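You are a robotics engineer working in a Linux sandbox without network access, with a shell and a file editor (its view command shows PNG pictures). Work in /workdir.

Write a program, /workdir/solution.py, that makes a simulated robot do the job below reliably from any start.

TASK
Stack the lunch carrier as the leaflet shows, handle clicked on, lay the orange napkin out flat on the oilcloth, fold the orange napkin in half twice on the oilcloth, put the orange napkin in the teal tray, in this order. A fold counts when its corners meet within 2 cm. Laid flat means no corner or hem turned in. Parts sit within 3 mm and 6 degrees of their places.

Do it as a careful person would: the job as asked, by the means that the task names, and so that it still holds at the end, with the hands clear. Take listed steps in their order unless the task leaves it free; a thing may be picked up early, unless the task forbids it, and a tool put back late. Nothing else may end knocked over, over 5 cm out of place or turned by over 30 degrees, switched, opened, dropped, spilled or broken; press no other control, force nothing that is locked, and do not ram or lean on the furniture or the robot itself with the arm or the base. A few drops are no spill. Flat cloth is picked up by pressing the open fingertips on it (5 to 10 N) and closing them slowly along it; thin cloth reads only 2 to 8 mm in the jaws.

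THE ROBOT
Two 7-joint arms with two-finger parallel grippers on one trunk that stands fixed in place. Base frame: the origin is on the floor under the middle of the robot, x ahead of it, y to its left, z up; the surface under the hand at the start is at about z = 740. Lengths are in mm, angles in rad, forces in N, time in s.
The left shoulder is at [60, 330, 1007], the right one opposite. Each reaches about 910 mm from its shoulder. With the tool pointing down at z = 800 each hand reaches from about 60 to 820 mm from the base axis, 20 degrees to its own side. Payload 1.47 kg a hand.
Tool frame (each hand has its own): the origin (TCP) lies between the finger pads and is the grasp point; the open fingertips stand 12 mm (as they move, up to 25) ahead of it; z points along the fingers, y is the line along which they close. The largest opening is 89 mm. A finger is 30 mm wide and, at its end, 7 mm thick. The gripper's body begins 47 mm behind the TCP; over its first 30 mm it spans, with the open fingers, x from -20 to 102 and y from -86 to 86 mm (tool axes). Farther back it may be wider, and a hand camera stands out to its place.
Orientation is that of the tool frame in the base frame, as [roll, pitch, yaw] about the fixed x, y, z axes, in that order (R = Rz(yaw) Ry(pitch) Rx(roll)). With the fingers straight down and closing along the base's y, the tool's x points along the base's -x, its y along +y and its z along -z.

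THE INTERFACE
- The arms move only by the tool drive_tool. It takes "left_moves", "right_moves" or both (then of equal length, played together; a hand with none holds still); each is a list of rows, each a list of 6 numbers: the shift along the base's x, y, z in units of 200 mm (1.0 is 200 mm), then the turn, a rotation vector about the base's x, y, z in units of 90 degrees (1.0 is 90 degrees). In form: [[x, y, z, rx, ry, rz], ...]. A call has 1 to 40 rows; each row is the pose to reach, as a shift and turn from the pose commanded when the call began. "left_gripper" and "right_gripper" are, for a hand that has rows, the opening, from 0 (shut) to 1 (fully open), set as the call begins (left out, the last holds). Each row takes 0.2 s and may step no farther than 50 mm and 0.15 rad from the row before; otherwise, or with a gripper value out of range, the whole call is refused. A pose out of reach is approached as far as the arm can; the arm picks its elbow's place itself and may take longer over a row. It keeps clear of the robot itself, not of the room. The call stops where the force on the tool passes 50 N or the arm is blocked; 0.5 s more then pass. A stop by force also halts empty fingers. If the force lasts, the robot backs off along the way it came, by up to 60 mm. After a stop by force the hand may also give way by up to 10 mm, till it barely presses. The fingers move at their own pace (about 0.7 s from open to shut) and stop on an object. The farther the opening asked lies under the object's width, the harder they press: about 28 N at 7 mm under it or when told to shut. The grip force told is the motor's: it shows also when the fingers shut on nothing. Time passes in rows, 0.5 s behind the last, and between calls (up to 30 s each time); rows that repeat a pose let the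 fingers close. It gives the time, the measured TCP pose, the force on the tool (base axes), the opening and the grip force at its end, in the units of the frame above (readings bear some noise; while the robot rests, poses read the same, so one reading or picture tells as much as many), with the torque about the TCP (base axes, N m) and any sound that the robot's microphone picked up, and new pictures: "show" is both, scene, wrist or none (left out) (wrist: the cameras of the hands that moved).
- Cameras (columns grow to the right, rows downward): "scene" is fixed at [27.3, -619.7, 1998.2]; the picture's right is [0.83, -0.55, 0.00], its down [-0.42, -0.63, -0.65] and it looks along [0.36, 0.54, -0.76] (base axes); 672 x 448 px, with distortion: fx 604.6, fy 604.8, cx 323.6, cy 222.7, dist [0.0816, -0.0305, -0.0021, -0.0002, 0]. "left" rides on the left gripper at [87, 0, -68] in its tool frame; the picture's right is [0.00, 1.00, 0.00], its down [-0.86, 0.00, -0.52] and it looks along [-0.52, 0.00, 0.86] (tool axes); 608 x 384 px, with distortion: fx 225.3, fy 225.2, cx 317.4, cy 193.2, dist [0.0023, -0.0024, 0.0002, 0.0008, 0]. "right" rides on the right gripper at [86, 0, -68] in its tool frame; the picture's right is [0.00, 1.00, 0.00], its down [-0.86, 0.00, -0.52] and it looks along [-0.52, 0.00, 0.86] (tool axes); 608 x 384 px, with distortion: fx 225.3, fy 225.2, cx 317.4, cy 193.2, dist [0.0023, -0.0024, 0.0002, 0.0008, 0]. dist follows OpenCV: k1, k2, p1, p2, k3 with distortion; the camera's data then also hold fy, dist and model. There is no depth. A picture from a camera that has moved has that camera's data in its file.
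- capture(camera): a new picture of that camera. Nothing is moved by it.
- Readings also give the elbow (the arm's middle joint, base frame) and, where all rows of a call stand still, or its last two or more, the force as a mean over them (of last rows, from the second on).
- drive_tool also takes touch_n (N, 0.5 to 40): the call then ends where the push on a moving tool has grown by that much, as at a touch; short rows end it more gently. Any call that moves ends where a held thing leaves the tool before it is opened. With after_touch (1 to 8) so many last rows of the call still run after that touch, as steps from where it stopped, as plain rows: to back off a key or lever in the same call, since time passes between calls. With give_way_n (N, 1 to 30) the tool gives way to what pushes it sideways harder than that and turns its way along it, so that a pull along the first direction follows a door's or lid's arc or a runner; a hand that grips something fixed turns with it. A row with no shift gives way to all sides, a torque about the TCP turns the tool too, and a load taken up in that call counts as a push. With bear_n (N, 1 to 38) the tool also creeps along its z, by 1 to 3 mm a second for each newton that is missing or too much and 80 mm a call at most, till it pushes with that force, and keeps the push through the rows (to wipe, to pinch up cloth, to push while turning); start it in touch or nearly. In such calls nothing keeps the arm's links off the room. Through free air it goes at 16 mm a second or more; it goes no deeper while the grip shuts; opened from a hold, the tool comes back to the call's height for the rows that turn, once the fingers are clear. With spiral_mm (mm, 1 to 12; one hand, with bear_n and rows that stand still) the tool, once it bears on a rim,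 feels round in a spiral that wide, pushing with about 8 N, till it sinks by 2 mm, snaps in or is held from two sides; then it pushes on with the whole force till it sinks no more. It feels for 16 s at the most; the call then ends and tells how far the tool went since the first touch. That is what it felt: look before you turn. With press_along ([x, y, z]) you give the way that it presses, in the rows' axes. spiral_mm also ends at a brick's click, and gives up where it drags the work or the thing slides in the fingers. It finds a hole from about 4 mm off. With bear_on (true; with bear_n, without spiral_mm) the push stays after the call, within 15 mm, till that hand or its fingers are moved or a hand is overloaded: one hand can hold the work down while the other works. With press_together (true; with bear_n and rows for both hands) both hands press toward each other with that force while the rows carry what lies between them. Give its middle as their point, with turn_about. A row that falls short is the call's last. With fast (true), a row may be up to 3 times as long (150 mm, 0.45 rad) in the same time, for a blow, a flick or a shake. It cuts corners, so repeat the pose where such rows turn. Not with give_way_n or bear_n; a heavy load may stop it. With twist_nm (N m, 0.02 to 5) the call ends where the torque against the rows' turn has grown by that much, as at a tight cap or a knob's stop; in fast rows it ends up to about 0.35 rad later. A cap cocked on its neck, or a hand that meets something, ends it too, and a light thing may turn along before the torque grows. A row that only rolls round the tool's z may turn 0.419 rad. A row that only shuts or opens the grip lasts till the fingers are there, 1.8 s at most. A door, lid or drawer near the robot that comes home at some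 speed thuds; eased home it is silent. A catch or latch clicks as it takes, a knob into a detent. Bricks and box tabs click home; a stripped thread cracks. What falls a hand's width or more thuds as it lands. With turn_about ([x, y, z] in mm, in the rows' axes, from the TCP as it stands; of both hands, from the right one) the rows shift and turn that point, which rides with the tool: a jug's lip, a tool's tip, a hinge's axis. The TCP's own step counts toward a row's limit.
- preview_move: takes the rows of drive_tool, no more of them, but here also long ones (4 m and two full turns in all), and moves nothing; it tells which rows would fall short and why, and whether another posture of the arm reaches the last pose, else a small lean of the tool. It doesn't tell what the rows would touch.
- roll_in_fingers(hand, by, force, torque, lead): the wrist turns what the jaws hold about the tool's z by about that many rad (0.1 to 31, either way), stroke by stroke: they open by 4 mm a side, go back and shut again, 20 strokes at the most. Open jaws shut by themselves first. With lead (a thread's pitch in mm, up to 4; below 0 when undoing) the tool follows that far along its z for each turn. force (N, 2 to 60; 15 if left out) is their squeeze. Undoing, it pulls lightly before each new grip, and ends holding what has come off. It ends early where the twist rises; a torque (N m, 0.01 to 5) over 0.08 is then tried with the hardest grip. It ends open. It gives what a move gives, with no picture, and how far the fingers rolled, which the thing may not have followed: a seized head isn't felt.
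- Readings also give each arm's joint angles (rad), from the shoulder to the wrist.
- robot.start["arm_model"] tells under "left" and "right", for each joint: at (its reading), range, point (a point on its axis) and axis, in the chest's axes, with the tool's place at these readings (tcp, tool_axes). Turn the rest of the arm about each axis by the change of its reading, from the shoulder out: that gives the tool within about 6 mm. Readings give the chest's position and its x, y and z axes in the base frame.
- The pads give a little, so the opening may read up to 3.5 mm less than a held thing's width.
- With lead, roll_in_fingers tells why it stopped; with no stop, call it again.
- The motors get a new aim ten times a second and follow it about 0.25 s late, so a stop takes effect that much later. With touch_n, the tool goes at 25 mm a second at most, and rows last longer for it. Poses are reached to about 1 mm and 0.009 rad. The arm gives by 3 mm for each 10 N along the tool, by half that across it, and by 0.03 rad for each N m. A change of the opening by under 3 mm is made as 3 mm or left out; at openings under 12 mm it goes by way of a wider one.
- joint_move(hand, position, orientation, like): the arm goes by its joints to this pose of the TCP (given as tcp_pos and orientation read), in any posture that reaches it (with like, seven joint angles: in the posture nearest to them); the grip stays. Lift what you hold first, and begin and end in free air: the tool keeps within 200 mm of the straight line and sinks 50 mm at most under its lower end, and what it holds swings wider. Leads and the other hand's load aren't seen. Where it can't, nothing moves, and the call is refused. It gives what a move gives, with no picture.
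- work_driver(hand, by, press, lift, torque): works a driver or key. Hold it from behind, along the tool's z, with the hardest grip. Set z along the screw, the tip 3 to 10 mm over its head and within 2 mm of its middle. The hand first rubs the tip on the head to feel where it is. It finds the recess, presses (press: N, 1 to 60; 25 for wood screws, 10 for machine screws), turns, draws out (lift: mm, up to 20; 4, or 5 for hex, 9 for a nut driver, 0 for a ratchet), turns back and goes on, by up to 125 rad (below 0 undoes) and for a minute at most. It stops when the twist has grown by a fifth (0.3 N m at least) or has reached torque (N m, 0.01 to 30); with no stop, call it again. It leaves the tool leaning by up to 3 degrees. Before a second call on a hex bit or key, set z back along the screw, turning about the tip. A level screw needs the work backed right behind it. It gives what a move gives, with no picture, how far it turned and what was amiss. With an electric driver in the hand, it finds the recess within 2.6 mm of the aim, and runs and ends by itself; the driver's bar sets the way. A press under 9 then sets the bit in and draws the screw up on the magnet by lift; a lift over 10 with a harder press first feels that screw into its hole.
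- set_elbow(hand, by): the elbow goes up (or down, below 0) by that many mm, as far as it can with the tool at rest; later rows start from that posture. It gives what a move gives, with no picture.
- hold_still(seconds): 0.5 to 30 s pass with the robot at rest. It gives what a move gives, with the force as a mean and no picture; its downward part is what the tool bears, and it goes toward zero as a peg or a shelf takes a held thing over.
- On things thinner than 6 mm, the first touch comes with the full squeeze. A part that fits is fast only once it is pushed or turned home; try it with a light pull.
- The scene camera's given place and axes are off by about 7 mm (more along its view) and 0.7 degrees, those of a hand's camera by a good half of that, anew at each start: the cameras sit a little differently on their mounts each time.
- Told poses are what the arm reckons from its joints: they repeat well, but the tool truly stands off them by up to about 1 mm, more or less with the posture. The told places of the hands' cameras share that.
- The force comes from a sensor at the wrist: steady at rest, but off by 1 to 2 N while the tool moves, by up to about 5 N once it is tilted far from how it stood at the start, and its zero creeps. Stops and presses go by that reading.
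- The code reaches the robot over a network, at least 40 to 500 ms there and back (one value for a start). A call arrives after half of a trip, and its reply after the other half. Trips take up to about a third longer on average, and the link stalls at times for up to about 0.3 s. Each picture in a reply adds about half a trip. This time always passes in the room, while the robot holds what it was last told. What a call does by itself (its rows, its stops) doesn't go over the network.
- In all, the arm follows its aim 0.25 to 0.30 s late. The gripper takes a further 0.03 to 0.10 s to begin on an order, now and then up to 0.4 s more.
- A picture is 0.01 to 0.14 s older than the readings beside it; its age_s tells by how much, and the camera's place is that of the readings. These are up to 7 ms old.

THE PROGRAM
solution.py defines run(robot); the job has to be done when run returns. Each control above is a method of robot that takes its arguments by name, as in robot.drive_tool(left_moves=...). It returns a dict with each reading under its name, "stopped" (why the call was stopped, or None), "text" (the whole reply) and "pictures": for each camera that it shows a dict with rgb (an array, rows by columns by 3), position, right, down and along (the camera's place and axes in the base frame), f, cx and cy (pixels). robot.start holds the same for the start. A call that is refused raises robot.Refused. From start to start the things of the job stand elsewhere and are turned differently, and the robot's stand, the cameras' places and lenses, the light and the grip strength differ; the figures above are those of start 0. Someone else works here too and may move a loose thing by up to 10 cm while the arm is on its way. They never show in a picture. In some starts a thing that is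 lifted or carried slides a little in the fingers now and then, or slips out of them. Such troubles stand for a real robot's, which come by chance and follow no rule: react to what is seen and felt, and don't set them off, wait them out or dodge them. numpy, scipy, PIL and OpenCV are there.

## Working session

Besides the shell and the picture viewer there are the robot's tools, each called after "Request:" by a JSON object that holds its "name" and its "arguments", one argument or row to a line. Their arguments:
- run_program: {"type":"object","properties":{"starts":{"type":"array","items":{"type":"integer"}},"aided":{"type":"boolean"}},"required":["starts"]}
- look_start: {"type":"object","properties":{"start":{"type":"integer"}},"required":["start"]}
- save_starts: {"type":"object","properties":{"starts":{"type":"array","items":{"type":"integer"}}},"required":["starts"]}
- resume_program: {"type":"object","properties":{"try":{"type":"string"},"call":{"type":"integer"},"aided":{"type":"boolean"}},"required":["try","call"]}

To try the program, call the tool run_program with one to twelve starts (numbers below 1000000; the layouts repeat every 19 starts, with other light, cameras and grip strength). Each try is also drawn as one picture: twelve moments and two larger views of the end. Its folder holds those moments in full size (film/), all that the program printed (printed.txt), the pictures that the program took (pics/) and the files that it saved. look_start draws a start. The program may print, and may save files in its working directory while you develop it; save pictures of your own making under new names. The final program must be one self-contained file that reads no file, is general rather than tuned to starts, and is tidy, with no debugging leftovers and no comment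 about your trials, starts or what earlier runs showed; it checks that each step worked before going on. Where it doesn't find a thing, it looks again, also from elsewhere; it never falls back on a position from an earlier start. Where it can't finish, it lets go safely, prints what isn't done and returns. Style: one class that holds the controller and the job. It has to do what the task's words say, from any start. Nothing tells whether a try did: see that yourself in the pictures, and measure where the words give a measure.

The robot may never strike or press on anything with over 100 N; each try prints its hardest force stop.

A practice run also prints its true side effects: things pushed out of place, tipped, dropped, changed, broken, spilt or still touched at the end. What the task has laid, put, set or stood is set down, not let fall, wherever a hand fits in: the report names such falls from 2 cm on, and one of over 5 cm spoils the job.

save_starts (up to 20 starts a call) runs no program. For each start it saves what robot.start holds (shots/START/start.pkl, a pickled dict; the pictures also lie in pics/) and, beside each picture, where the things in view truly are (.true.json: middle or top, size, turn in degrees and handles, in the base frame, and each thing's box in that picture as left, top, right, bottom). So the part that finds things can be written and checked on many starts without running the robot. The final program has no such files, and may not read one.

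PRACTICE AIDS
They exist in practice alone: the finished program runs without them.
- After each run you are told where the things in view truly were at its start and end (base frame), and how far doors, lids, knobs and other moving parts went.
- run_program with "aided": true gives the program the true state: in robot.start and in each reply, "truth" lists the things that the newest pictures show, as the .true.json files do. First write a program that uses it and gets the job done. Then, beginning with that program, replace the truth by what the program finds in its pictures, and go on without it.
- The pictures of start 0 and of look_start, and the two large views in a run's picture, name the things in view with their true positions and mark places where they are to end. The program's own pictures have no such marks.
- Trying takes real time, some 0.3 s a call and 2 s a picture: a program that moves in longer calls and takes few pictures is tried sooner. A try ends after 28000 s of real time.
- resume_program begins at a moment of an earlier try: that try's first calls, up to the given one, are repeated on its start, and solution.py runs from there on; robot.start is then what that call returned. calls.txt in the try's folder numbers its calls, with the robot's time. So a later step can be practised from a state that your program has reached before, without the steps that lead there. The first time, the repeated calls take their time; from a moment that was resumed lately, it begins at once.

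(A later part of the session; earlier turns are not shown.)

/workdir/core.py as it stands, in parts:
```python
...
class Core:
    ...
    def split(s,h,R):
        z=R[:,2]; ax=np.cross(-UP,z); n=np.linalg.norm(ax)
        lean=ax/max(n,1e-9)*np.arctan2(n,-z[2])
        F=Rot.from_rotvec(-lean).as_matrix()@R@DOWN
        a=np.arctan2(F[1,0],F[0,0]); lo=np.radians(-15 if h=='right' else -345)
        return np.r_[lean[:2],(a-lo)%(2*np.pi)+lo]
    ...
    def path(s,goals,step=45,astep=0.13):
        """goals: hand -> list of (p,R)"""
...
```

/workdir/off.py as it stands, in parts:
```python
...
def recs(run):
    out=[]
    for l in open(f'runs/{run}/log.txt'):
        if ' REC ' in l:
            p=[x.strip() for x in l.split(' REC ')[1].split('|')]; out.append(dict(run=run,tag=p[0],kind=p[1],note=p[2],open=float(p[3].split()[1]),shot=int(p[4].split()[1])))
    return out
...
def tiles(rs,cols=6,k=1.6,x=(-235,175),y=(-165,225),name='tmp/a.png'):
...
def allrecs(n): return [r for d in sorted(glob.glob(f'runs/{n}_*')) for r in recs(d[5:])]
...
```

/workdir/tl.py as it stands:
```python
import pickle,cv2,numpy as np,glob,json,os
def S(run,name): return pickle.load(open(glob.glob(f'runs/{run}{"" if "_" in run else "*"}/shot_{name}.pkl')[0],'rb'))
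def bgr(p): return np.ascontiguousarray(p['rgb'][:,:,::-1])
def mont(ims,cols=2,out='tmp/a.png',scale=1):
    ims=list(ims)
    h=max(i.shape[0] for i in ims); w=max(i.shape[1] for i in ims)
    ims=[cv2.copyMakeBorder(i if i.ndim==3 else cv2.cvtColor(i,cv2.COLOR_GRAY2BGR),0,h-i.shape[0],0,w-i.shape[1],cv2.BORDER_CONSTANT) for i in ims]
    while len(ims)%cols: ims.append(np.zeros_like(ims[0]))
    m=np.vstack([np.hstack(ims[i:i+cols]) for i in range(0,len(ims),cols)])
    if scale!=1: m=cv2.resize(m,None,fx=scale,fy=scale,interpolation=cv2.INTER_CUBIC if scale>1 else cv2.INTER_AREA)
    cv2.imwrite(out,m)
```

```bash
cd /workdir; cat src/20_camera.py src/40_parts.py; cat off.py
```

```text
    # ---------------------------------------------------------------- pictures

    def make_view(self, hand, picture):
        left, _, right = np.linalg.svd(np.column_stack([picture["right"], picture["down"], picture["along"]]))
        told = vec(*picture["position"]), left @ right
        view = SimpleNamespace(
            hand=hand, told=told, pose=nudged(told, self.mount[hand]), tool=self.pose(hand), gap=self.gap(hand),
            image=cv2.GaussianBlur(picture["rgb"].astype(np.float32), (0, 0), 0.7), dist=vec(*picture["dist"]),
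            matrix=np.array([[picture["f"], 0, picture["cx"]], [0, picture["fy"], picture["cy"]], [0, 0, 1.0]]))
        view.free = self.beside_fingers(view)
        return view

    def look(self, hand):
        return self.make_view(hand, self.robot.capture(camera=hand)["pictures"][hand])

    def lookout(self, hand, target, height, rotation):
        """Tool pose at a height from which the hand's camera looks at a target, as nearly as the arm can."""
        eye, along = rotation @ CAMERA_PLACE, rotation @ CAMERA_ALONG
        return self.within_reach(hand, (target + along * (height + eye[2] - target[2]) / along[2] - eye, rotation))

    def look_at(self, hand, target, height, rotation, **options):
        self.travel(hand, self.lookout(hand, target, height, rotation), **options)
        return self.look(hand)

    @staticmethod
    def project(view, points):
        q = (points - view.pose[0]) @ view.pose[1]
        x, y = (np.clip(q[..., k] / np.maximum(q[..., 2], 1e-3), -2.5, 2.5) for k in (0, 1))
        k1, k2, p1, p2 = view.dist[:4]
        r2 = x * x + y * y
        radial = 1 + k1 * r2 + k2 * r2 * r2
        bent = np.stack([x * radial + 2 * p1 * x * y + p2 * (r2 + 2 * x * x),
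                         y * radial + 2 * p2 * x * y + p1 * (r2 + 2 * y * y)], -1)
        return bent * np.diag(view.matrix)[:2] + view.matrix[:2, 2]

    @staticmethod
    def rays(view, pixels):
        flat = cv2.undistortPoints(np.asarray(pixels, float).reshape(-1, 1, 2), view.matrix, view.dist)[:, 0]
        return unit(np.column_stack([flat, np.ones(len(flat))]) @ view.pose[1].T)

    def on_level(self, view, pixels, z):
        rays = self.rays(view, pixels)
        return view.pose[0] + rays * ((z - view.pose[0][2]) / np.minimum(rays[:, 2:], -1e-3))

    @staticmethod
    def pick(image, pixels):
        """Values of an image at pixels of any array shape; zero outside it."""
        flat = pixels.reshape(-1, 2).astype(np.float32)
        padded = np.pad(flat, ((0, -len(flat) % 256), (0, 0))).reshape(-1, 256, 2)
        values = cv2.remap(image, padded, None, cv2.INTER_LINEAR).reshape(-1, *image.shape[2:])
        return values[:len(flat)].reshape(pixels.shape[:-1] + image.shape[2:])

    def colours(self, view, points):
        """The colours seen toward points, and which of these are in the picture and clear of the fingers."""
        pixels = self.project(view, points)
        return self.pick(view.image, pixels), self.pick(view.free, pixels) > 0.99

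    def gripper_boxes(self, gap):
        """Rough boxes round the fingers and their links, as (x, y, z) ranges in the tool frame."""
        tip, inner = self.tip_length(gap), gap / 2
        boxes = [((-45, 45), (-55, 55), (-240, -88))]
        for side in (1, -1):
            boxes += [((-16, 16), (side * inner, side * (inner + 8)), (tip - 22, tip)),
                      ((-16, 16), (side * inner, side * (inner + 14)), (tip - 45, tip - 22)),
                      ((-20, 20), (side * (inner - 4), side * (inner + 24)), (tip - 62, tip - 45)),
                      ((-20, 20), (0, side * (inner + 42)), (-88, tip - 62))]
        return boxes

    @lru_cache
    def hand_model(self, gap):
        """Boxes round the gripper and its camera, and points all through them."""
        boxes = self.gripper_boxes(gap) + [((70, 103), (-16, 16), (-88, -47)), ((30, 90), (-12, 12), (-130, -80))]
        return np.array(boxes), np.vstack([box_corners(*(np.linspace(*span, 4) for span in box)) for box in boxes])

    def beside_fingers(self, view):
        """Mask of the part of a hand's picture that its own gripper leaves free."""
        free = np.ones(view.image.shape[:2], np.uint8)
        for box in self.gripper_boxes(view.gap)[1:] + [((-37, 37), (-40, 40), (-80, -76))]:
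            corners = self.project(view, apply(view.tool, box_corners(*box)))
            cv2.fillConvexPoly(free, cv2.convexHull(corners.astype(np.int32)), 0)
        free[-30:] = 0
        return cv2.erode(free, np.ones((7, 7), np.uint8), borderValue=0).astype(np.float32)

    @staticmethod
    def tints(colours):
        """Log ratios of red and of blue to green, and log brightness."""
        log = np.log(colours + 8)
        return log[..., 0] - log[..., 1], log[..., 2] - log[..., 1], log[..., 1]

    def top_view(self, view, z):
        """A level over the table as a grid of spots 2 mm apart, their colours and which of them are in view."""
        spots = grid(np.arange(280, 900, 2), np.arange(-460, 800, 2), z)
        return (spots, *self.colours(view, spots))

    @staticmethod
    def blobs(mask, least):
        """The connected patches of a mask with at least so many cells, the largest first."""
        labels = ndimage.label(ndimage.binary_opening(mask))[0]
        sizes = np.bincount(labels.ravel())
        return [labels == k for k in np.argsort(-sizes) if k and sizes[k] >= least]

    # ---------------------------------------------------------------- the oilcloth, and the cameras' mounts

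    def yellow(self, colours):
        red, blue, light = self.tints(colours)
        return (red > -0.12) & (red < 0.26) & (blue < -0.55 - red) & (light > 4.0)

    def find_dots(self, view):
        """Centres of the oilcloth's dots in a picture."""
        ground = cv2.medianBlur(view.image.astype(np.uint8), 13).astype(np.float32)
        red, blue, _ = self.tints(ground)
        inside = ndimage.binary_erosion((abs(red - 0.07) < 0.22) & (blue < -0.4) & (view.free > 0), iterations=6)
        rise = view.image[..., 2] - ground[..., 2]
        dots = []
        for v, u in zip(*np.nonzero(inside & (rise > 12) & (rise == ndimage.maximum_filter(rise, 9)))):
            patch = rise[v - 6:v + 7, u - 6:u + 7] - 0.4 * rise[v, u]
            labels = ndimage.label(patch > 0)[0]
            blob = labels == labels[6, 6]
            if blob[1:-1, 1:-1].sum() == blob.sum():
                dots.append(vec(u - 6, v - 6) + ndimage.center_of_mass(blob * patch)[::-1])
        return np.array(dots)

    def camera_from_dots(self, view):
        """The camera's pose in the frame of the dot lattice, and the cells of the dots; None if they are too few."""
        dots = self.find_dots(view)
        if len(dots) < 20:
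            return None
        spots = self.on_level(view, dots, TABLE)
        links = (spots[:, None] - spots[None]).reshape(-1, 3)
        links = links[abs(norm(links) - DOT_PITCH.mean()) < 5]
        angle = np.degrees(np.angle(np.sum((links[:, 0] + 1j * links[:, 1]) ** 4))) / 4
        results = []
        for yaw in (angle, angle + 90):
            seed = spots[np.argmin(norm(spots - np.median(spots, 0)))]
            trial = SimpleNamespace(**vars(view))
            trial.pose = chain(inverse((seed, turn(UP, yaw))), view.pose)
            for radius, tolerance in ((100, 9), (150, 6), (400, 5), (400, 1.5)):
                flat = self.on_level(trial, dots, 0)[:, :2]
                cells = np.round(flat / DOT_PITCH)
                good = (norm(flat) < radius) & (norm(flat - cells * DOT_PITCH) < tolerance)
                if good.sum() < 8:
                    break
                points, start = np.column_stack([cells * DOT_PITCH, 0 * cells[:, 0]])[good], trial.pose

                def misfit(change):
                    trial.pose = nudged(start, change)
                    return (self.project(trial, points) - dots[good]).ravel()

                fit = least_squares(misfit, np.zeros(6), loss="cauchy", f_scale=0.4, x_scale="jac")
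                trial.pose = nudged(start, fit.x)
            else:
                results.append((np.median(abs(fit.fun)) * len(dots) / good.sum(), good.sum(), trial.pose, cells[good]))
        best = min(results, key=lambda result: result[0], default=None)
        return best[2:] if best and best[0] < 0.4 and best[1] >= 18 else None

    def solve_mounts(self, sightings):
        """Fit both cameras' mounting errors and the oilcloth's pose to (view, camera pose on the lattice, cells)."""
        def lattice(view, seen, mount):
            return chain(nudged(view.told, mount), inverse(seen))

        def mounts(x):
            return {LEFT: x[:6], RIGHT: x[6:12]}

        def misfit(x):
            errors = [x[:12] / np.tile([10, 10, 10, 0.03, 0.03, 0.03], 2)]
            for view, seen, _ in sightings:
                eye = nudged(view.told, mounts(x)[view.hand])
                tilt = Rotation.from_matrix(turn(UP, -x[14]) @ eye[1] @ seen[1].T)
                half_turn = turn(UP, 180 * round(tilt.magnitude() / np.pi))
                offset = turn(UP, -x[14]) @ (eye[0] - vec(x[12], x[13], TABLE)) - half_turn @ seen[0]
                errors += [np.r_[wrap(offset[:2], DOT_PITCH), offset[2]] / 0.6,
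                           (tilt * Rotation.from_matrix(half_turn)).as_rotvec() / 0.001]
            return np.concatenate(errors)

        first = lattice(*sightings[0][:2], np.zeros(6))
        x = np.r_[np.zeros(12), first[0][:2], wrap(heading(first[1][:, 0]), 180)]
        x = least_squares(misfit, x, loss="soft_l1", f_scale=2, x_scale="jac").x
        self.mount = mounts(x)
        frame = vec(x[12], x[13], TABLE), turn(UP, x[14])
        cells = np.vstack([
            np.round(apply(chain(inverse(frame), lattice(view, seen, self.mount[view.hand])),
                           np.column_stack([own * DOT_PITCH, 0 * own[:, 0]]))[:, :2] / DOT_PITCH)
            for view, seen, own in sightings])
        middle = [max(range(-8, 9), key=lambda k: np.sum(abs(column - k) <= 4)) for column in cells.T]
        self.oilcloth = apply(frame, np.r_[middle * DOT_PITCH, 0]), frame[1]

    def calibrate(self):
        """Find the oilcloth and learn from its dots how the cameras sit on the hands."""
        self.move_both({hand: [(at_height(self.pose(hand)[0], SAFE_HEIGHT + 30), facing(180))] for hand in OTHER},
                       {hand: 0 for hand in OTHER})
        for target in (vec(540, 300, TABLE), vec(540, 100, TABLE), vec(540, 520, TABLE)):
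            spots, colours, seen = self.top_view(self.look_at(LEFT, target, 1060, facing(180, 20)), TABLE)
            cloth = self.blobs(self.yellow(colours) & seen, 10000)
            if cloth:
                break
        else:
            raise RuntimeError("the oilcloth wasn't found")
        middle, sightings = spots[cloth[0]].mean(0), []
        for hand, views in CALIBRATION_VIEWS.items():
            for x, y, yaw, pitch in views:
                view = self.look_at(hand, middle + (x, y, 0), SAFE_HEIGHT, facing(yaw, pitch))
                seen = self.camera_from_dots(view)
                if seen:
                    sightings.append((view, *seen))
                if sum(sighting[0].hand == hand for sighting in sightings) == 3:
                    break
            if hand == LEFT:
                self.park(hand)
        if {sighting[0].hand for sighting in sightings} != {LEFT, RIGHT}:
            raise RuntimeError("the oilcloth's dots couldn't be made out")
        self.solve_mounts(sightings)

    # ---------------------------------------------------------------- finding the parts

    def tiers(self):
        return min(len(self.stack), 3)

    def carrier_edges(self):
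        """The edges that show the carrier's turn, those of its round top, and the height of its body."""
        level = TIER * (self.tiers() - 1)
        marks = bar_edges(HANDLE_FOOT) if HANDLE in self.stack else rod_edges(level + 45.6 if level else 20)
        if LID not in self.stack:
            top = [rim_edges(level)]
        else:
            top = [disc_edges(level + TIER)] + [knob_edges(level + TIER)] * (HANDLE not in self.stack)
        return marks, np.vstack(top), level + POT_HEIGHT - 2

    def shape_of(self, name):
        if name != CARRIER:
            return SHAPES[name]
        marks, top, height = self.carrier_edges()
        return shape(marks, top, SOCKET.edges, body_height=height)

    def past_load(self, view):
        """The view without the part of it that the hand's load hides."""
        held = self.held[view.hand]
        if not held:
            return view
        free = np.ones_like(view.free)
        for corners in BULK[held.name]:
            pixels = self.project(view, apply(chain(view.tool, held.pose), corners))
            cv2.fillConvexPoly(free, cv2.convexHull(pixels.astype(np.int32)), 0)
        return SimpleNamespace(**{**vars(view), "free": view.free * cv2.erode(free, np.ones((9, 9)))})

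    @staticmethod
    def ring_mean(feature, inner, outer):
        """Mean of a top view's feature over a ring round each spot."""
        radius = norm(grid(np.arange(-70, 71, 2), np.arange(-70, 71, 2), 0))
        ring = (radius >= inner) & (radius <= outer)
        return cv2.filter2D(feature.astype(np.float32), -1, ring / ring.sum(), borderType=cv2.BORDER_CONSTANT)

    @staticmethod
    def peaks(spots, score, least):
        cells = (score > least) & (score == ndimage.maximum_filter(score, 25))
        return spots[cells][np.argsort(-score[cells])][:6]

    def spot_rim(self, view, name, foot):
        """An open pot standing at a height, found by its dark rim and told from the others by what is in it."""
        spots, colours, seen = self.top_view(view, foot + 52)
        light = np.log(colours[..., 0] + 8)
        groove = np.clip((ndimage.grey_closing(light, 7) - light) / 0.3, 0, 1) * seen
        score = (self.ring_mean(groove, 52, 55) - self.ring_mean(groove, 60, 64) / 2) / np.maximum(
            self.ring_mean(seen, 52, 55), 0.6)
        for centre in self.peaks(spots, score, 0.35):
            food = seen & (norm(spots - centre) < 25)
            if food.sum() < 40:
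                continue
            red, blue, _ = self.tints(np.median(colours[food], 0))
            if name == (YELLOW if red < 0.16 else RED if red + blue > 0.2 else CARRIER):
                pose = self.fit_shape([view], (at_height(centre, foot), np.eye(3)), RIM)
                if self.support([view], pose, RIM) > 0.6:
                    return pose
        return None

    def spot_lid(self, view, foot=TABLE):
        spots, colours, seen = self.top_view(view, foot + 8)
        red, blue, light = self.tints(colours)
        pale = (abs(red) < 0.14) & (blue > -0.32) & (light > 4.3) & seen
        share = [self.ring_mean(pale, *ring) / np.maximum(self.ring_mean(seen, *ring), 0.5)
                 for ring in ((34, 52), (60, 68))]
        for centre in self.peaks(spots, share[0] - share[1] / 2, 0.6):
            outline = DISC if HANDLE in self.stack else SHAPES[LID]
< truncated lines 283-293 >
...nge(0, 180, 1.5))

    def spot_carrier(self, view):
        level = TIER * (self.tiers() - 1)
        if LID in self.stack:
            top = self.spot_lid(view, TABLE + level + TIER)
        else:
            top = self.spot_rim(view, self.stack[-1], TABLE + level)
        if not top:
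            return None
        known = self.parts.get(CARRIER, top)[1]
        whole = self.shape_of(CARRIER)
        pose = self.best_turn([view], (at_height(top[0], TABLE), known), whole, np.arange(-90, 90, 1.5))
        pose = self.fit_shape([view], pose, whole, spans=(3, 2))
        if self.edge_hits(view, pose, shape(self.carrier_edges()[0], body_height=whole.body_height), 1).weight.sum() < 30:
            return None
        sides = [pose, (pose[0], pose[1] @ turn(UP, 180))]
        marks = [self.socket_mark(view, side, whole.body_height) for side in sides]
        if CARRIER in self.parts or max(marks) > 0.25:
            return sides[int(marks[1] > marks[0] + 0.25)]
        return None

    def strips(self, view, z, matches, length):
        """Middle and heading of each narrow patch of about this length whose tints match."""
        spots, colours, seen = self.top_view(view, z)
        red, blue, _ = self.tints(colours)
        wood = seen & (red > 0.08) & (red < 0.36) & (blue > -0.62) & (blue < -0.28)
        if not wood.any():
            return
        for blob in self.blobs(matches(red - np.median(red[wood]), blue - np.median(blue[wood])) & seen, length):
            points = spots[blob] - spots[blob].mean(0)
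            along, across = np.linalg.svd(points, full_matrices=False)[2][:2]
            ends = np.percentile(points @ along, (0, 100))
            if 0.9 < np.ptp(ends) / length < 1.25 and np.ptp(points @ across) < 40:
                yield spots[blob].mean(0) + along * ends.mean(), heading(along)

    def spot_handle(self, view):
        """The handle, standing on its caps or lying on either side."""
        def reddish(red, blue):
            return (red > 0.06) & (red < 0.42) & (red + blue > 0.12)

        for middle, yaw in self.strips(view, TABLE + 18, reddish, 154):
            options = []
            for roll, height in ((0, 22), (90, 9), (-90, 9)):
                rotation = turn(UP, yaw) @ turn(X, roll)
                pose = at_height(middle, TABLE + height) - 22 * rotation[:, 2], rotation
                pose = self.fit_shape([view], pose, BAR, self.lying(pose), (8, 5, 3, 2))
                caps = self.colours(view, apply(pose, box_corners((-71, -65, 65, 71), [0], (4, 7, 10))) + 5 * UP)
                red, blue, _ = self.tints(caps[0])
                shine = np.mean((red < 0.15) & (blue > -0.3) & caps[1]) if roll else 0.45
                if self.support([view], pose, BAR, 1.5) > 0.55:
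                    options.append((shine, roll, pose))
            if options:
                return max(options)[2]
        return None

    def spot_spoon(self, view):
        for middle, yaw in self.strips(view, TABLE + 6, lambda red, blue: (red < -0.4) & (blue < 0.1), 86):
            for along in (toward(yaw), -toward(yaw)):
                pose = at_height(middle - 43 * along, TABLE + 6), axes(along, np.cross(UP, along))
                bowl, seen = self.colours(view, apply(pose, box_corners((-9, 9), [0], (116, 128, 140))))
                red, blue, _ = self.tints(bowl)
                if np.mean((abs(red) < 0.15) & (blue > -0.3) & seen) > 0.6:
                    return self.fit_shape([view], pose, SHAPES[SPOON], self.lying(pose))
        return None

    @staticmethod
    def lying(pose):
        """How far a part that rests on the table in this pose may be off, along and about its own axes."""
        upright = abs(pose[1][2]) > 0.7
        return np.r_[np.where(upright, 0.3, 20), np.where(upright, 10, 0.02)]

    def socket_mark(self, view, pose, body_height):
        """How clearly the socket's dark mouth shows where a pose of the carrier has it."""
        hits = self.edge_hits(view, pose, shape(SOCKET.edges, body_height=body_height), 1.5)
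        return np.quantile(hits.weight, 0.3)

    def spot(self, name, view):
        """Look for a part anywhere in a picture and note its pose; returns whether it was found."""
        finders = {CARRIER: self.spot_carrier, LID: self.spot_lid, HANDLE: self.spot_handle, SPOON: self.spot_spoon}
        pose = finders[name](view) if name in finders else self.spot_pot(view, name)
        if pose:
            self.parts[name] = self.fit_shape([view], pose, self.shape_of(name), self.lying(pose), (3, 2, 1.5))
        return bool(pose)

    def track(self, name, view, least=0.58):
        """Refine a part's pose from a picture; returns whether it is still about where it was."""
        view, outline = self.past_load(view), self.shape_of(name)
        pose = self.fit_shape([view], self.parts[name], outline, np.minimum(self.lying(self.parts[name]), 2))
        there = self.support([view], pose, outline) > least
        if there:
            self.parts[name] = pose
        return there

    def notice(self, name, view):
        """Note a part's new place if a picture happens to show that it has been moved."""
        known = self.parts[name]
        if self.spot(name, view) and norm(self.parts[name][0] - known[0]) < 5:
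            self.parts[name] = known

    def glance(self, name, hand, places):
        """Look for a part at each (x, y, yaw of the camera) till it is found; returns whether it was."""
        self.clear_for(hand)
        return any(self.spot(name, self.look_at(hand, vec(x, y, TABLE), 1040, facing(yaw, 20), gap=0))
                   for x, y, yaw in places)

    def around(self, name):
        """Places to look at so that a part shows beside the fingers, from several sides."""
        return [(*(self.parts[name][0] + 60 * toward(yaw))[:2], yaw) for yaw in (180, 120, 240)]

    def search(self, name, hand=RIGHT):
        """Look for a part where it was last seen, then all over the table."""
        if not self.glance(name, hand, (self.around(name) if name in self.parts else []) + SEARCH_VIEWS):
            raise RuntimeError(f"the {name} wasn't found")

from tl import *
import subprocess,types,glob as G
open('job.py','w').write(''.join(open(f).read() for f in sorted(G.glob('src/*.py'))))
from job import *
np.set_printoptions(precision=2,suppress=True,linewidth=170)
def J(): return LunchJob(types.SimpleNamespace(start={}))
def VW(j,s,h):
    j.state.update(s['state']); return j.make_view(h,s['pic'])
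def img(v): return np.ascontiguousarray(v.image[:,:,::-1]).clip(0,255).astype(np.uint8)
def calib(run):
    j=J(); si=[]
    for n in 'calL0 calL1 calL2 calR0 calR1 calR2 survey car red yel'.split():
        v=VW(j,S(run,n),LEFT if 'L' in n else RIGHT); r=j.camera_from_dots(v)
        if r: si.append((v,*r))
    j.solve_mounts(si); j.si=si; return j
import os
def cal(run):
    f=f'tmp/cal_{run}.pkl'
    if not os.path.exists(f):
        j=calib(run); pickle.dump((j.mount,j.oilcloth),open(f,'wb'))
    j=J(); j.mount,j.oilcloth=pickle.load(open(f,'rb')); return j
def over(j,v,pose,sh,half=90,k=3,centre=None,span=1.5):
    _,px,n,seen=j.trace(v,pose,sh); h=j.edge_hits(v,pose,sh,span)
    u=j.project(v,apply(pose,sh.edges[:,:3].mean(0)) if centre is None else centre); u=np.clip(u,0,[608,384]); x0,y0=int(u[0])-half,int(u[1])-half
    im=cv2.copyMakeBorder(img(v),300,300,300,300,0)[y0+300:y0+300+2*half,x0+300:x0+300+2*half]
    im=cv2.resize(im,None,fx=k,fy=k,interpolation=cv2.INTER_CUBIC)
    for p,s,w in zip((px-[x0,y0]+.5)*k-.5,seen,h.weight):
        if s: cv2.circle(im,(int(round(p[0])),int(round(p[1]))),1,(0,255,0) if w>.5 else (255,0,255),-1)
    return im
RUNS=[f'007_start{k}' for k in (4,8,12,13,15,16,25,28)]
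def TR(run): return pickle.load(open(f'runs/{run}/truth.pkl','rb'))
def L(run,n):
    s=pickle.load(open(glob.glob(f'runs/{run}{"" if "_" in run else "*"}/shot_{n:03d}.pkl')[0],'rb')); j=J(); vars(j).update(s['memory']); j.state.update(s['state']); j.shot=s
    return j,j.make_view(s['hand'],s['pic'])
def film(run,ns,cols=3,scale=1,**k):
    ims=[]
    for n in ns:
        j,v=L(run,n); im=bgr(j.shot['pic']); cv2.putText(im,f"{n} {v.hand[0]} {j.shot['who'][-40:]}",(5,378),0,0.5,(0,0,255),1); ims.append(im)
    mont(ims,cols,scale=scale,**k)
def top(j,v,x=(280,800),y=(-60,660),outline=True,truth=True,z=TABLE+2):
    spots,col,seen=j.top_view(v,z)
    a=np.ascontiguousarray(col[...,::-1].clip(0,255).astype(np.uint8))
    c=j.cloth_in(v) if outline else None
    if c:
        for p in c.outline[::2]: a[int((p[0]-280)/2),int((p[1]+460)/2)]=(255,0,0)
    a=np.ascontiguousarray(a[(x[0]-280)//2:(x[1]-280)//2,(y[0]+460)//2:(y[1]+460)//2][::-1,::-1])
    t={t['name']:t for t in j.shot.get('truth') or []}.get('orange napkin')
    if truth and t:
        for k,p in enumerate(t['own_corners']):
            u=(int((y[1]-p[1])/2),int((x[1]-p[0])/2)); cv2.circle(a,u,3,(0,255,0),1); cv2.putText(a,str(k),(u[0]+3,u[1]-3),0,0.4,(0,80,0),1)
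    return a
def shots(run,key=''):
    out=[]
    for f in sorted(glob.glob(f'runs/{run}/shot_*.pkl')):
        if key in pickle.load(open(f,'rb'))['who']: out.append(int(f[-7:-4]))
    return out
def tops(runs,key,cols=None,scale=1,skip=0,**k):
    rows=[[top(*L(r,n),**k) for n in shots(r,key)[skip:]] for r in runs]
    w=cols or max(map(len,rows)); ims=[]
    for row in rows: ims+=row+[np.zeros((1,1,3),np.uint8)]*(-len(row)%w)
    mont(ims,w,scale=scale)
def crops(run,ns,cols=4,box=(170,130,440,330),scale=1.6):
    ims=[]
    for n in ns:
        j,v=L(run,n); im=np.ascontiguousarray(bgr(j.shot['pic'])[box[1]:box[3],box[0]:box[2]]); cv2.putText(im,f"{n}{v.hand[0]}",(3,12),0,0.4,(255,0,0),1); ims.append(im)
    mont(ims,cols,scale=scale)
def scenes(run,ns=None,cols=3,box=(130,60,400,330),scale=2):
    fs=sorted(glob.glob(f'runs/{run}/pics/*scene.png')); fs=fs if ns is None else [fs[n] for n in ns]
    mont([cv2.imread(f)[box[1]:box[3],box[0]:box[2]] for f in fs],cols,scale=scale)
def parse(j,v,x=(280,780),y=(20,560),k=1.5,z=TABLE+2,label=''):
    sp=grid(np.arange(x[1],x[0],-2/k),np.arange(y[1],y[0],-2/k),z); col,_=j.colours(v,sp); a=np.ascontiguousarray(col[...,::-1].clip(0,255).astype(np.uint8))
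    P=lambda p:(int(round((y[1]-p[1])*k/2)),int(round((x[1]-p[0])*k/2)))
    c=j.cloth_in(v,z)
    if c:
        for p in c.outline[::2]: cv2.circle(a,P(p),0,(255,0,0))
        for n,f in enumerate(j.facets(c)):
            for (i,m),s in f.items():
                cv2.circle(a,P(s[0]),2,(0,0,0),-1)
                for key in ((i+1,m),(i,m+1)):
                    if key in f: cv2.line(a,P(s[0]),P(f[key][0]),[(0,0,0),(160,0,0),(0,120,0),(160,0,160)][n%4])
        for h in j.hems(c):
            cv2.polylines(a,[np.array([P(p) for p in h.points])],False,(255,0,255) if h.true>0.7 else (0,0,255),2 if h.true>0.4 else 1)
            for e,ok in zip((0,-1),h.corners):
                if ok: cv2.circle(a,P(h.points[e]),5,(255,0,255),1)
    t={t['name']:t for t in j.shot.get('truth') or []}.get('orange napkin')
    for n,p in enumerate(t['own_corners'] if t else []): cv2.circle(a,P(p),2,(0,255,0) if p[2]<743 else (255,255,0),-1)
    cv2.putText(a,label+('' if c and c.whole else ' cut'),(3,12),0,0.45,(255,255,255),1)
    return a
def seq(runs,key='see_napkin',cols=9,k=0.8,skip=0,upto=99,x=(280,760),y=(-210,330)):
    ims=[]
    for r in runs:
        ns=shots(r,key); ns=[n for n in ns if n+1 not in ns or L(r,n+1)[0].state['time_s']-L(r,n)[0].state['time_s']>15][skip:upto]; row=[]
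        for n in ns:
            j,v=L(r,n); oy=j.oilcloth[0][1]; ox=j.oilcloth[0][0]-540; a=parse(j,v,x=(x[0]+ox,x[1]+ox),y=(oy+y[0],oy+y[1]),k=k,label=f'{r[9:]}:{n} {getattr(j,"kind","")[:5]}'); row.append(a)
        ims+=row+[np.zeros((1,1,3),np.uint8)]*(-len(row)%cols)
    mont(ims,cols)
def zoom(items,cols=4,k=2.6,x=(-215,185),y=(-160,220),over=False):
    ims=[]
    for r,n in items:
        j,v=L(r,n); O=j.oilcloth[0]; xx=(O[0]+x[0],O[0]+x[1]); yy=(O[1]+y[0],O[1]+y[1])
        if over: ims.append(parse(j,v,x=xx,y=yy,k=k,label=f'{r}:{n}')); continue
        v.image=j.shot['pic']['rgb'].astype(np.float32)
        sp=grid(np.arange(xx[1],xx[0],-2/k),np.arange(yy[1],yy[0],-2/k),TABLE+2); col,_=j.colours(v,sp); a=np.ascontiguousarray((1.25*col[...,::-1]).clip(0,255).astype(np.uint8))
        t={t['name']:t for t in j.shot.get('truth') or []}.get('orange napkin')
        for p in t['own_corners'] if t else []: cv2.circle(a,(int((yy[1]-p[1])*k/2),int((xx[1]-p[0])*k/2)),2,(0,255,0) if p[2]<742 else (255,255,0),-1)
        cv2.putText(a,f'{r}:{n} {getattr(j,"kind","")} {getattr(j,"note","")}',(3,12),0,0.45,(255,255,255),1); ims.append(a)
    mont(ims,cols)
def recs(run):
    out=[]
    for l in open(f'runs/{run}/log.txt'):
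        if ' REC ' in l:
            p=[x.strip() for x in l.split(' REC ')[1].split('|')]; out.append(dict(run=run,tag=p[0],kind=p[1],note=p[2],open=float(p[3].split()[1]),shot=int(p[4].split()[1])))
    return out
def after(r):
    """the last picture of the look that follows a record"""
    n=r['shot']; t=L(r['run'],n)[0].state['time_s']
    while os.path.exists(f"runs/{r['run']}/shot_{n+1:03d}.pkl") and L(r['run'],n+1)[0].state['time_s']-t<9: n+=1
    return n
def tiles(rs,cols=6,k=1.6,x=(-235,175),y=(-165,225),name='tmp/a.png'):
    ims=[]
    for r in rs:
        if r is None: ims.append(np.zeros((1,1,3),np.uint8)); continue
        j,v=L(r['run'],after(r)); O=j.oilcloth[0]; xx=(O[0]+x[0],O[0]+x[1]); yy=(O[1]+y[0],O[1]+y[1])
        v.image=j.shot['pic']['rgb'].astype(np.float32)
        sp=grid(np.arange(xx[1],xx[0],-2/k),np.arange(yy[1],yy[0],-2/k),TABLE+2); col,_=j.colours(v,sp); col*=150/np.percentile(col[...,0],80); a=np.ascontiguousarray((1.15*col[...,::-1]).clip(0,255).astype(np.uint8))
        t={t['name']:t for t in j.shot.get('truth') or []}.get('orange napkin')
        for p in t['own_corners'] if t else []: cv2.circle(a,(int((yy[1]-p[1])*k/2),int((xx[1]-p[0])*k/2)),2,(0,255,0) if p[2]<742 else (255,255,0),-1)
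        cv2.putText(a,f"{r['run'][9:]}:{r['tag']} {r['open']} {r['kind'][-12:]} {r['note'][:18]}",(2,11),0,0.38,(255,255,255),1); ims.append(a)
    mont(ims,cols)
def allrecs(n): return [r for d in sorted(glob.glob(f'runs/{n}_*')) for r in recs(d[5:])]
def close(items,k=2.6,half=150,cols=6):
    ims=[]
    for r,n in items:
        j,v=L(r,n); t={t['name']:t for t in j.shot.get('truth') or []}.get('orange napkin'); m=np.array(t['centre']) if t else j.napkin
        v.image=j.shot['pic']['rgb'].astype(np.float32); xx=(m[0]-half,m[0]+half); yy=(m[1]-half,m[1]+half)
        sp=grid(np.arange(xx[1],xx[0],-2/k),np.arange(yy[1],yy[0],-2/k),TABLE+5); col,_=j.colours(v,sp); a=np.ascontiguousarray((1.2*col[...,::-1]).clip(0,255).astype(np.uint8))
        for p in t['own_corners'] if t else []: cv2.circle(a,(int((yy[1]-p[1])*k/2),int((xx[1]-p[0])*k/2)),2,(0,255,0) if p[2]<743 else (255,255,0),-1)
        cv2.putText(a,f'{r}:{n}',(3,12),0,0.45,(255,255,255),1); ims.append(a)
    mont(ims,min(cols,len(ims)))
```

```bash
cd /workdir; cat > tmp/q.py <<'E'
from off import *
for d in sorted(glob.glob('runs/041_*')):
    print(d)
    for r in recs(d[5:]):
        if "can't reach" in r['note']: print('   x',end=''); continue
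        print('  ',r['tag'],r['kind'],'|',r['note'][:50],'|',r['open'])
E
python tmp/q.py
```

```text
runs/041_start19
   1 single | l4.0/0 | 0.29
   2 hem-1-20 233/1.0 c1 30,30 0,0 d42 | r5.2/1 l2.4/0 | 0.76
   x   4 hem-1-20 288/0.9 c2 30,30 0,0 d55 | r2.0/10 l4.8/10 | 0.81
   5 hem+1-45 274/1.0 c2 30,30 0,0 d30 | r2.4/10 l3.2/15 | 0.92
   6 hem+1-45 313/1.0 c2 30,30 0,0 d42 | r4.4/5 l4.0/10 | 0.86
   7 hem+1-45 292/1.0 c2 30,30 0,0 d55 | r3.2/10 l2.4/10 | 0.8
   8 hem-1-20 315/1.0 c2 30,30 0,0 d55 | r3.6/1 l2.4/0 | 0.75
   9 hem+1-20 310/1.0 c2 30,30 90,0 d30 | r2.0/30 l2.0/0 | 0.97
   1 single | l6.4/0 | 0.18
   2 single | l2.8/1 | 0.28
   3 single | l4.8/0 | 0.18
   4 single | l1.6/0 | 0.29
   5 pair 219 | r8.8/0 l2.0/0 | 0.41
   6 hem-1-20 238/0.8 c1 30,30 0,0 d30 | r2.0/10 l3.6/15 | 0.91
runs/041_start20
   1 single | l4.4/0 | 0.47
   2 hem+1-62 220/0.7 c1 30,30 0,0 d55 | r0.7/0 l1.9/15 !the fingers didn't get a good hold | 0.48
   3 hem+1-110 216/0.9 c1 30,30 0,0 d42 | r1.9/15 l1.9/10 | 0.72
   x   x   x   7 single | l1.1/1 !the fingers didn't get a good hold of the  | 0.72
   x   x   x   11 single | l3.0/0 | 0.27
   12 pair 201 | r5.2/1 l1.1/1 !the fingers didn't get a good hold  | 0.26
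   13 pair 189 | r3.3/0 l1.5/0 | 0.37
   14 pair 206 | r4.8/5 l4.4/0 | 0.4
   15 hem-1-20 164/0.7 c0 30,30 0,0 d42 | r1.5/25 l1.9/25 | 0.39
   16 hem+1-110 203/0.8 c0 30,30 0,0 d30 | r1.9/20 l2.2/20 | 0.44
   17 single | l1.5/0 | 0.3
   18 pair 224 | r3.0/0 l2.2/0 | 0.47
   19 hem-1-20 283/0.8 c1 30,30 0,0 d42 | r4.8/0 l1.9/0 | 0.75
   20 hem-1-20 276/0.3 c1 30,30 0,0 d55 | r2.2/0 l3.3/0 | 0.69
   21 hem+1-45 308/1.0 c2 30,30 90,0 d42 | r2.2/35 l2.2/0 | 0.91
   xruns/041_start21
   1 single | l3.6/0 | 0.25
   2 single | l1.5/0 | 0.42
   3 pair 273 | r2.4/10 l2.0/0 | 0.49
   4 hem-1F-62 295/0.5 c1 30,30 0,0 d30 | r2.4/5 l3.6/5 | 0.35
   5 hem+1-110 178/0.9 c0 30,30 0,0 d30 | r5.3/25 l1.5/25 | 0.61
   6 pair 213 | r2.0/10 l1.2/0 !the napkin couldn't be laid down a | 0.27
   7 single | l4.8/0 | 0.31
   8 pair 258 | r4.1/0 l2.7/0 | 0.45
   9 hem-1-20 214/1.0 c1 30,30 0,0 d55 | r1.5/15 l7.7/15 | 0.56
   10 hem+1-62 303/0.8 c1 70,30 0,0 d55 | r2.0/0 l2.4/5 | 0.79
   11 hem-1-20 315/0.6 c2 30,30 0,0 d42 | r6.0/0 l2.0/0 | 0.89
   12 hem+1-78 287/0.8 c2 30,30 0,0 d42 | r4.4/20 l2.0/1 | 0.86
   13 hem-1-20 301/0.9 c2 30,30 0,0 d30 | r2.0/0 l2.0/0 | 0.94
   x   x   x   x   x   x   x   x   x   xruns/041_start23
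   1 single | l3.5/0 | 0.28
   2 pair 170 | r3.5/0 l2.4/0 | 0.32
   3 hem+1-78 205/0.4 c0 30,30 0,0 d42 | r4.4/1 l6.4/45 | 0.39
   4 pair 159 | r5.9/15 l2.0/0 | 0.46
   5 hem-1F-62 254/0.9 c0 30,30 0,0 d42 | r4.8/5 l2.9/15 | 0.63
   6 hem-1-20 266/1.0 c2 30,30 0,0 d30 | r2.4/0 l2.4/1 | 0.8
   7 hem+1-20 266/0.6 c2 30,30 90,0 d42 | r2.0/30 l2.0/1 | 0.85
   8 hem-1-20 274/1.0 c2 30,30 0,0 d30 | r2.4/0 l2.9/4 | 0.86
   x   10 hem-1-20 291/0.9 c2 30,30 0,90 d30 | r2.9/40 l2.4/0 | 0.94
   11 hem+1-78 285/1.0 c2 30,30 0,0 d30 | r2.0/10 l2.0/15 | 0.88
   11s slide |  | 0.87
   x   x   x   x   x   x   x   x   20 hem-1-20 304/1.0 c2 30,30 0,0 d42 | r2.0/0 l2.4/0 | 0.84
runs/041_start25
   1 single | l2.4/0 | 0.37
   2 pair 209 | r6.0/1 l3.6/1 | 0.46
   3 hem-1F-20 219/0.4 c1 30,30 0,0 d42 | r2.8/15 l2.4/9 | 0.33
   4 pair 160 | r4.0/5 l3.2/0 | 0.45
   x   6 single | l2.0/0 | 0.37
   7 hem+1-62 175/0.2 c0 30,30 0,0 d30 | r1.6/15 l2.0/10 | 0.52
   8 hem-1F-20 274/0.9 c2 30,30 0,0 d42 | r2.4/0 l2.0/0 | 0.73
   9 hem-1-20 307/1.0 c2 30,30 0,0 d30 | r2.8/0 l2.0/0 | 0.98
   x   1 single | l1.6/0 !the napkin couldn't be laid down as planne | 0.28
   2 pair 157 | r2.4/15 l4.4/10 | 0.42
   3 hem-1-20 309/0.6 c1 30,30 0,0 d55 | r2.0/0 l3.2/0 | 0.43
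   4 hem+1-45 185/0.8 c0 30,30 0,0 d55 | r0.8/25 l3.6/20 !the fingers didn't get a good hol | 0.43
   5 hem+1-45 184/0.8 c0 30,30 0,0 d42 | r2.0/25 l3.6/20 | 0.59
   x   x   x   9 single | l2.4/0 | 0.3
   10 pair 231 | r3.6/0 l1.2/1 !the napkin couldn't be laid down as | 0.29
runs/041_start26
   1 single | l4.0/0 | 0.34
   2 pair 202 | r3.2/1 l2.4/0 | 0.36
   3 hem-1-20 161/0.7 c1 30,30 0,0 d55 | r1.6/30 l4.8/25 | 0.35
   x   5 single | l2.8/0 | 0.42
   6 hem-1-20 158/0.7 c1 30,30 0,0 d42 | r2.8/30 l4.4/25 | 0.68
   7 hem-1-20 303/0.9 c2 30,30 0,0 d55 | r1.6/10 l2.0/10 | 0.76
   8 hem+1-20 316/1.0 c2 30,30 0,0 d55 | r2.0/0 l2.4/0 | 0.75
   9 hem-1F-20 316/1.0 c2 30,30 0,0 d30 | r2.4/0 l2.4/0 | 0.8
   10 hem+1-20 255/0.9 c2 30,30 0,0 d42 | r2.8/20 l2.4/10 | 0.8
   11 hem+1-20 292/1.0 c2 30,30 0,0 d42 | r3.6/10 l2.0/15 | 0.9
   12 hem+1-20 298/1.0 c2 30,30 0,0 d42 | r1.6/20 l2.0/5 | 0.83
   13 hem-1F-20 313/1.0 c2 30,30 0,0 d30 | r2.0/0 l2.0/0 | 0.83
   14 hem-1-20 309/1.0 c2 30,30 0,0 d55 | r2.4/0 l2.0/0 | 0.85
runs/041_start27
   1 single | l8.4/0 | 0.27
   2 pair 154 | r5.2/0 l2.4/0 | 0.36
   3 hem-1-20 169/0.7 c0 30,30 0,0 d30 | r2.8/25 l3.2/25 | 0.52
   4 hem+1-45 184/0.8 c1 30,30 0,0 d55 | r2.4/20 l3.6/25 | 0.54
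   5 hem+1-62 290/0.8 c2 30,30 0,0 d30 | r2.0/20 l2.0/4 | 0.94
   5s slide |  | 0.96
   1 hem-1-20 167/0.9 c0 30,30 0,0 d42 | r3.2/30 l2.0/25 | 0.56
   2 single | l3.2/0 | 0.33
   3 hem+1-45 251/0.2 c0 30,30 0,0 d55 | r3.2/0 l4.0/1 | 0.38
   4 hem+1-45 299/0.3 c1 30,30 0,0 d55 | r3.2/0 l4.8/1 | 0.3
   5 pair 204 | r8.8/25 l2.8/0 | 0.38
   6 single | l1.2/0 | 0.25
   7 single | l0.0/0 !the fingers didn't get a good hold of the  | 0.25
runs/041_start28
   1 single | l4.8/0 | 0.22
   2 pair 181 | r4.8/0 l4.4/0 | 0.37
   3 hem+1-110 305/0.9 c0 30,105 0,0 d55 | r3.2/5 l3.2/0 | 0.46
   x   x   x   7 single | l3.9/0 | 0.28
   8 pair 223 | r2.3/0 l2.1/0 | 0.44
   9 hem-1-45 252/0.9 c1 30,30 0,90 d42 | r7.1/5 l3.9/0 | 0.38
   10 hem-1-45 248/0.9 c0 30,30 0,90 d30 | r2.3/40 l3.7/0 | 0.73
   11 hem+1-110 232/0.7 c1 30,30 90,0 d42 | r2.1/45 l2.3/0 | 0.73
   12 hem+1-110 210/0.9 c2 30,30 0,0 d42 | r3.7/10 l2.3/15 | 0.75
   13 hem-1-20 301/1.0 c2 30,45 0,90 d55 | r2.1/25 l1.6/4 | 0.8
   14 hem+1-45 310/1.0 c2 30,30 90,0 d55 | r2.3/45 l1.6/0 | 0.92
   15 hem+1-20 305/0.9 c2 30,45 90,0 d30 | r2.3/0 l2.1/15 | 0.96
   16 hem+1-78 308/1.0 c2 30,30 0,0 d55 | r6.4/20 l2.1/0 | 0.87
   17 hem+1-110 272/0.9 c2 30,30 0,0 d55 | r2.1/10 l2.1/5 | 0.9
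   17s slide |  | 0.95
runs/041_start30
   1 single | l3.5/0 | 0.51
   2 hem-1-20 265/0.7 c2 30,30 0,0 d55 | r3.5/1 l1.9/0 | 0.6
   x   x   5 hem+1-20 185/0.8 c2 30,30 0,0 d30 | r4.5/10 l3.2/10 | 0.74
   6 hem-1-20 270/1.0 c2 30,30 0,0 d30 | r1.9/0 l1.9/0 | 0.9
   7 hem+1-20 316/1.0 c2 30,30 0,0 d42 | r1.9/5 l2.4/1 | 0.86
   8 hem+1-45 272/1.0 c2 30,30 0,0 d30 | r3.2/20 l2.9/4 | 0.97
   9 hem+1-20 314/1.0 c2 30,30 0,0 d55 | r2.4/5 l1.9/10 | 0.7
   10 hem+1-20 303/0.8 c2 30,30 0,0 d55 | r4.0/10 l1.9/1 | 0.73
   11 hem-1-20 315/1.0 c2 30,30 0,0 d42 | r1.9/0 l1.9/1 | 0.93
   12 hem+1-20 311/1.0 c2 30,30 0,0 d55 | r1.9/5 l1.9/1 | 0.79
   13 hem-1F-20 317/1.0 c2 30,30 0,0 d55 | r1.9/0 l1.9/0 | 0.66
   14 hem-1-20 309/1.0 c2 30,30 0,0 d42 | r1.9/0 l1.9/0 | 0.86
   15 hem+1-20 319/1.0 c2 30,30 0,0 d30 | r1.9/5 l2.4/0 | 0.98
   16 hem+1-45 307/1.0 c2 30,30 0,0 d30 | r1.9/10 l4.5/10 | 0.98
   17 hem+1-20 303/1.0 c2 30,30 0,0 d42 | r3.2/10 l4.5/10 | 0.93
runs/041_start32
   1 single | l3.5/0 | 0.26
   2 pair 210 | r4.3/0 l1.7/0 | 0.33
   3 pair 163 | r2.9/0 l4.1/40 | 0.28
   4 single | l6.1/0 | 0.26
   5 pair 184 | r4.1/0 l2.0/0 | 0.3
   6 pair 163 | r3.2/1 l2.3/15 | 0.36
   7 hem-1-20 298/0.9 c1 30,30 0,0 d30 | r2.0/0 l2.3/1 | 0.5
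   8 hem+1-45 313/0.9 c2 30,30 0,0 d42 | r2.0/0 l2.0/1 | 0.85
   9 hem-1F-45 305/1.0 c2 30,30 0,0 d42 | r2.0/0 l2.0/0 | 0.73
   10 hem-1-20 313/1.0 c2 30,30 0,0 d55 | r2.3/0 l2.0/0 | 0.86
   x   x   x   x   x   x   17 hem+1-20 312/1.0 c2 30,30 90,0 d30 | r2.9/25 l2.0/1 | 0.98
runs/041_start35
   1 single | l5.2/1 | 0.32
   2 pair 200 | r4.8/0 l2.0/0 | 0.42
   3 hem-1F-45 251/0.9 c0 45,30 0,0 d42 | r2.0/1 l6.0/15 | 0.46
   4 hem+1-62 237/0.8 c2 30,30 0,0 d42 | r2.0/20 l4.8/4 | 0.69
   5 hem+1-45 276/1.0 c2 30,30 0,0 d55 | r2.0/10 l3.2/15 | 0.84
   6 hem-1-20 307/1.0 c2 30,30 0,0 d55 | r2.0/0 l2.4/0 | 0.89
   7 hem+1-62 290/1.0 c2 30,30 0,0 d30 | r2.0/10 l2.0/15 !the napkin couldn't be laid down  | 0.86
   8 hem+1-62 292/0.9 c1 30,30 0,0 d42 | r2.4/0 l1.6/30 !the napkin couldn't be laid down a | 0.91
   9 hem-1-20 312/1.0 c2 30,30 0,0 d42 | r4.0/0 l2.0/1 | 0.94
   10 hem+1-62 318/1.0 c2 30,30 0,0 d30 | r2.4/10 l2.4/5 | 0.95
   11 hem+1-45 287/0.9 c2 30,30 0,0 d55 | r3.6/10 l6.4/10 | 0.8
   12 hem-1-20 311/1.0 c2 30,30 0,0 d42 | r2.0/0 l2.0/0 | 0.98
runs/041_start37
   1 single | l2.8/0 | 0.4
   2 hem-1-20 223/0.9 c0 30,30 0,0 d30 | r1.2/5 l3.2/5 | 0.63
   3 hem+1-78 292/0.4 c1 30,30 0,0 d42 | r2.8/20 l0.8/1 !the fingers didn't get a good hold | 0.66
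   4 hem+1-110 301/0.3 c2 30,30 0,0 d30 | r3.6/10 l4.8/15 | 0.81
   4s slide |  | 0.82
   5 hem-1-20 305/1.0 c2 30,30 0,0 d55 | r2.0/0 l2.0/0 | 0.73
   6 hem+1-110 317/1.0 c2 30,30 0,0 d42 | r2.0/1 l2.0/0 | 0.94
   6s slide |  | 0.97
   6s slide |  | 0.98
   1 single | l2.4/1 | 0.49
   2 hem+1-78 238/1.0 c1 30,30 0,0 d55 | r2.0/5 l1.6/5 | 0.83
   3 hem-1-20 315/1.0 c2 30,30 0,0 d55 | r2.0/0 l4.8/0 | 0.86
   4 hem+1-20 308/1.0 c2 30,30 90,0 d30 | r2.8/41 l2.4/1 | 0.96
   x   1 single | l2.0/0 | 0.23
```

```bash
cd /workdir; cat > tmp/q.py <<'E'
from off import *
rs=[r for r in allrecs('041') if ' c2 ' in r['kind'] and '!' not in r['note'] and r['kind'].startswith('hem+1') and int(r['kind'].split()[1].split('/')[0])>268]
rs=[r for r in rs if os.path.exists(f"runs/{r['run']}/shot_{r['shot']:03d}.pkl")]
rs.sort(key=lambda r:(r['kind'][-3:],r['kind'][-8:]))
print(len(rs))
tiles(rs[:30],cols=6,k=1.6)
E
python tmp/q.py
```

```text
30
```

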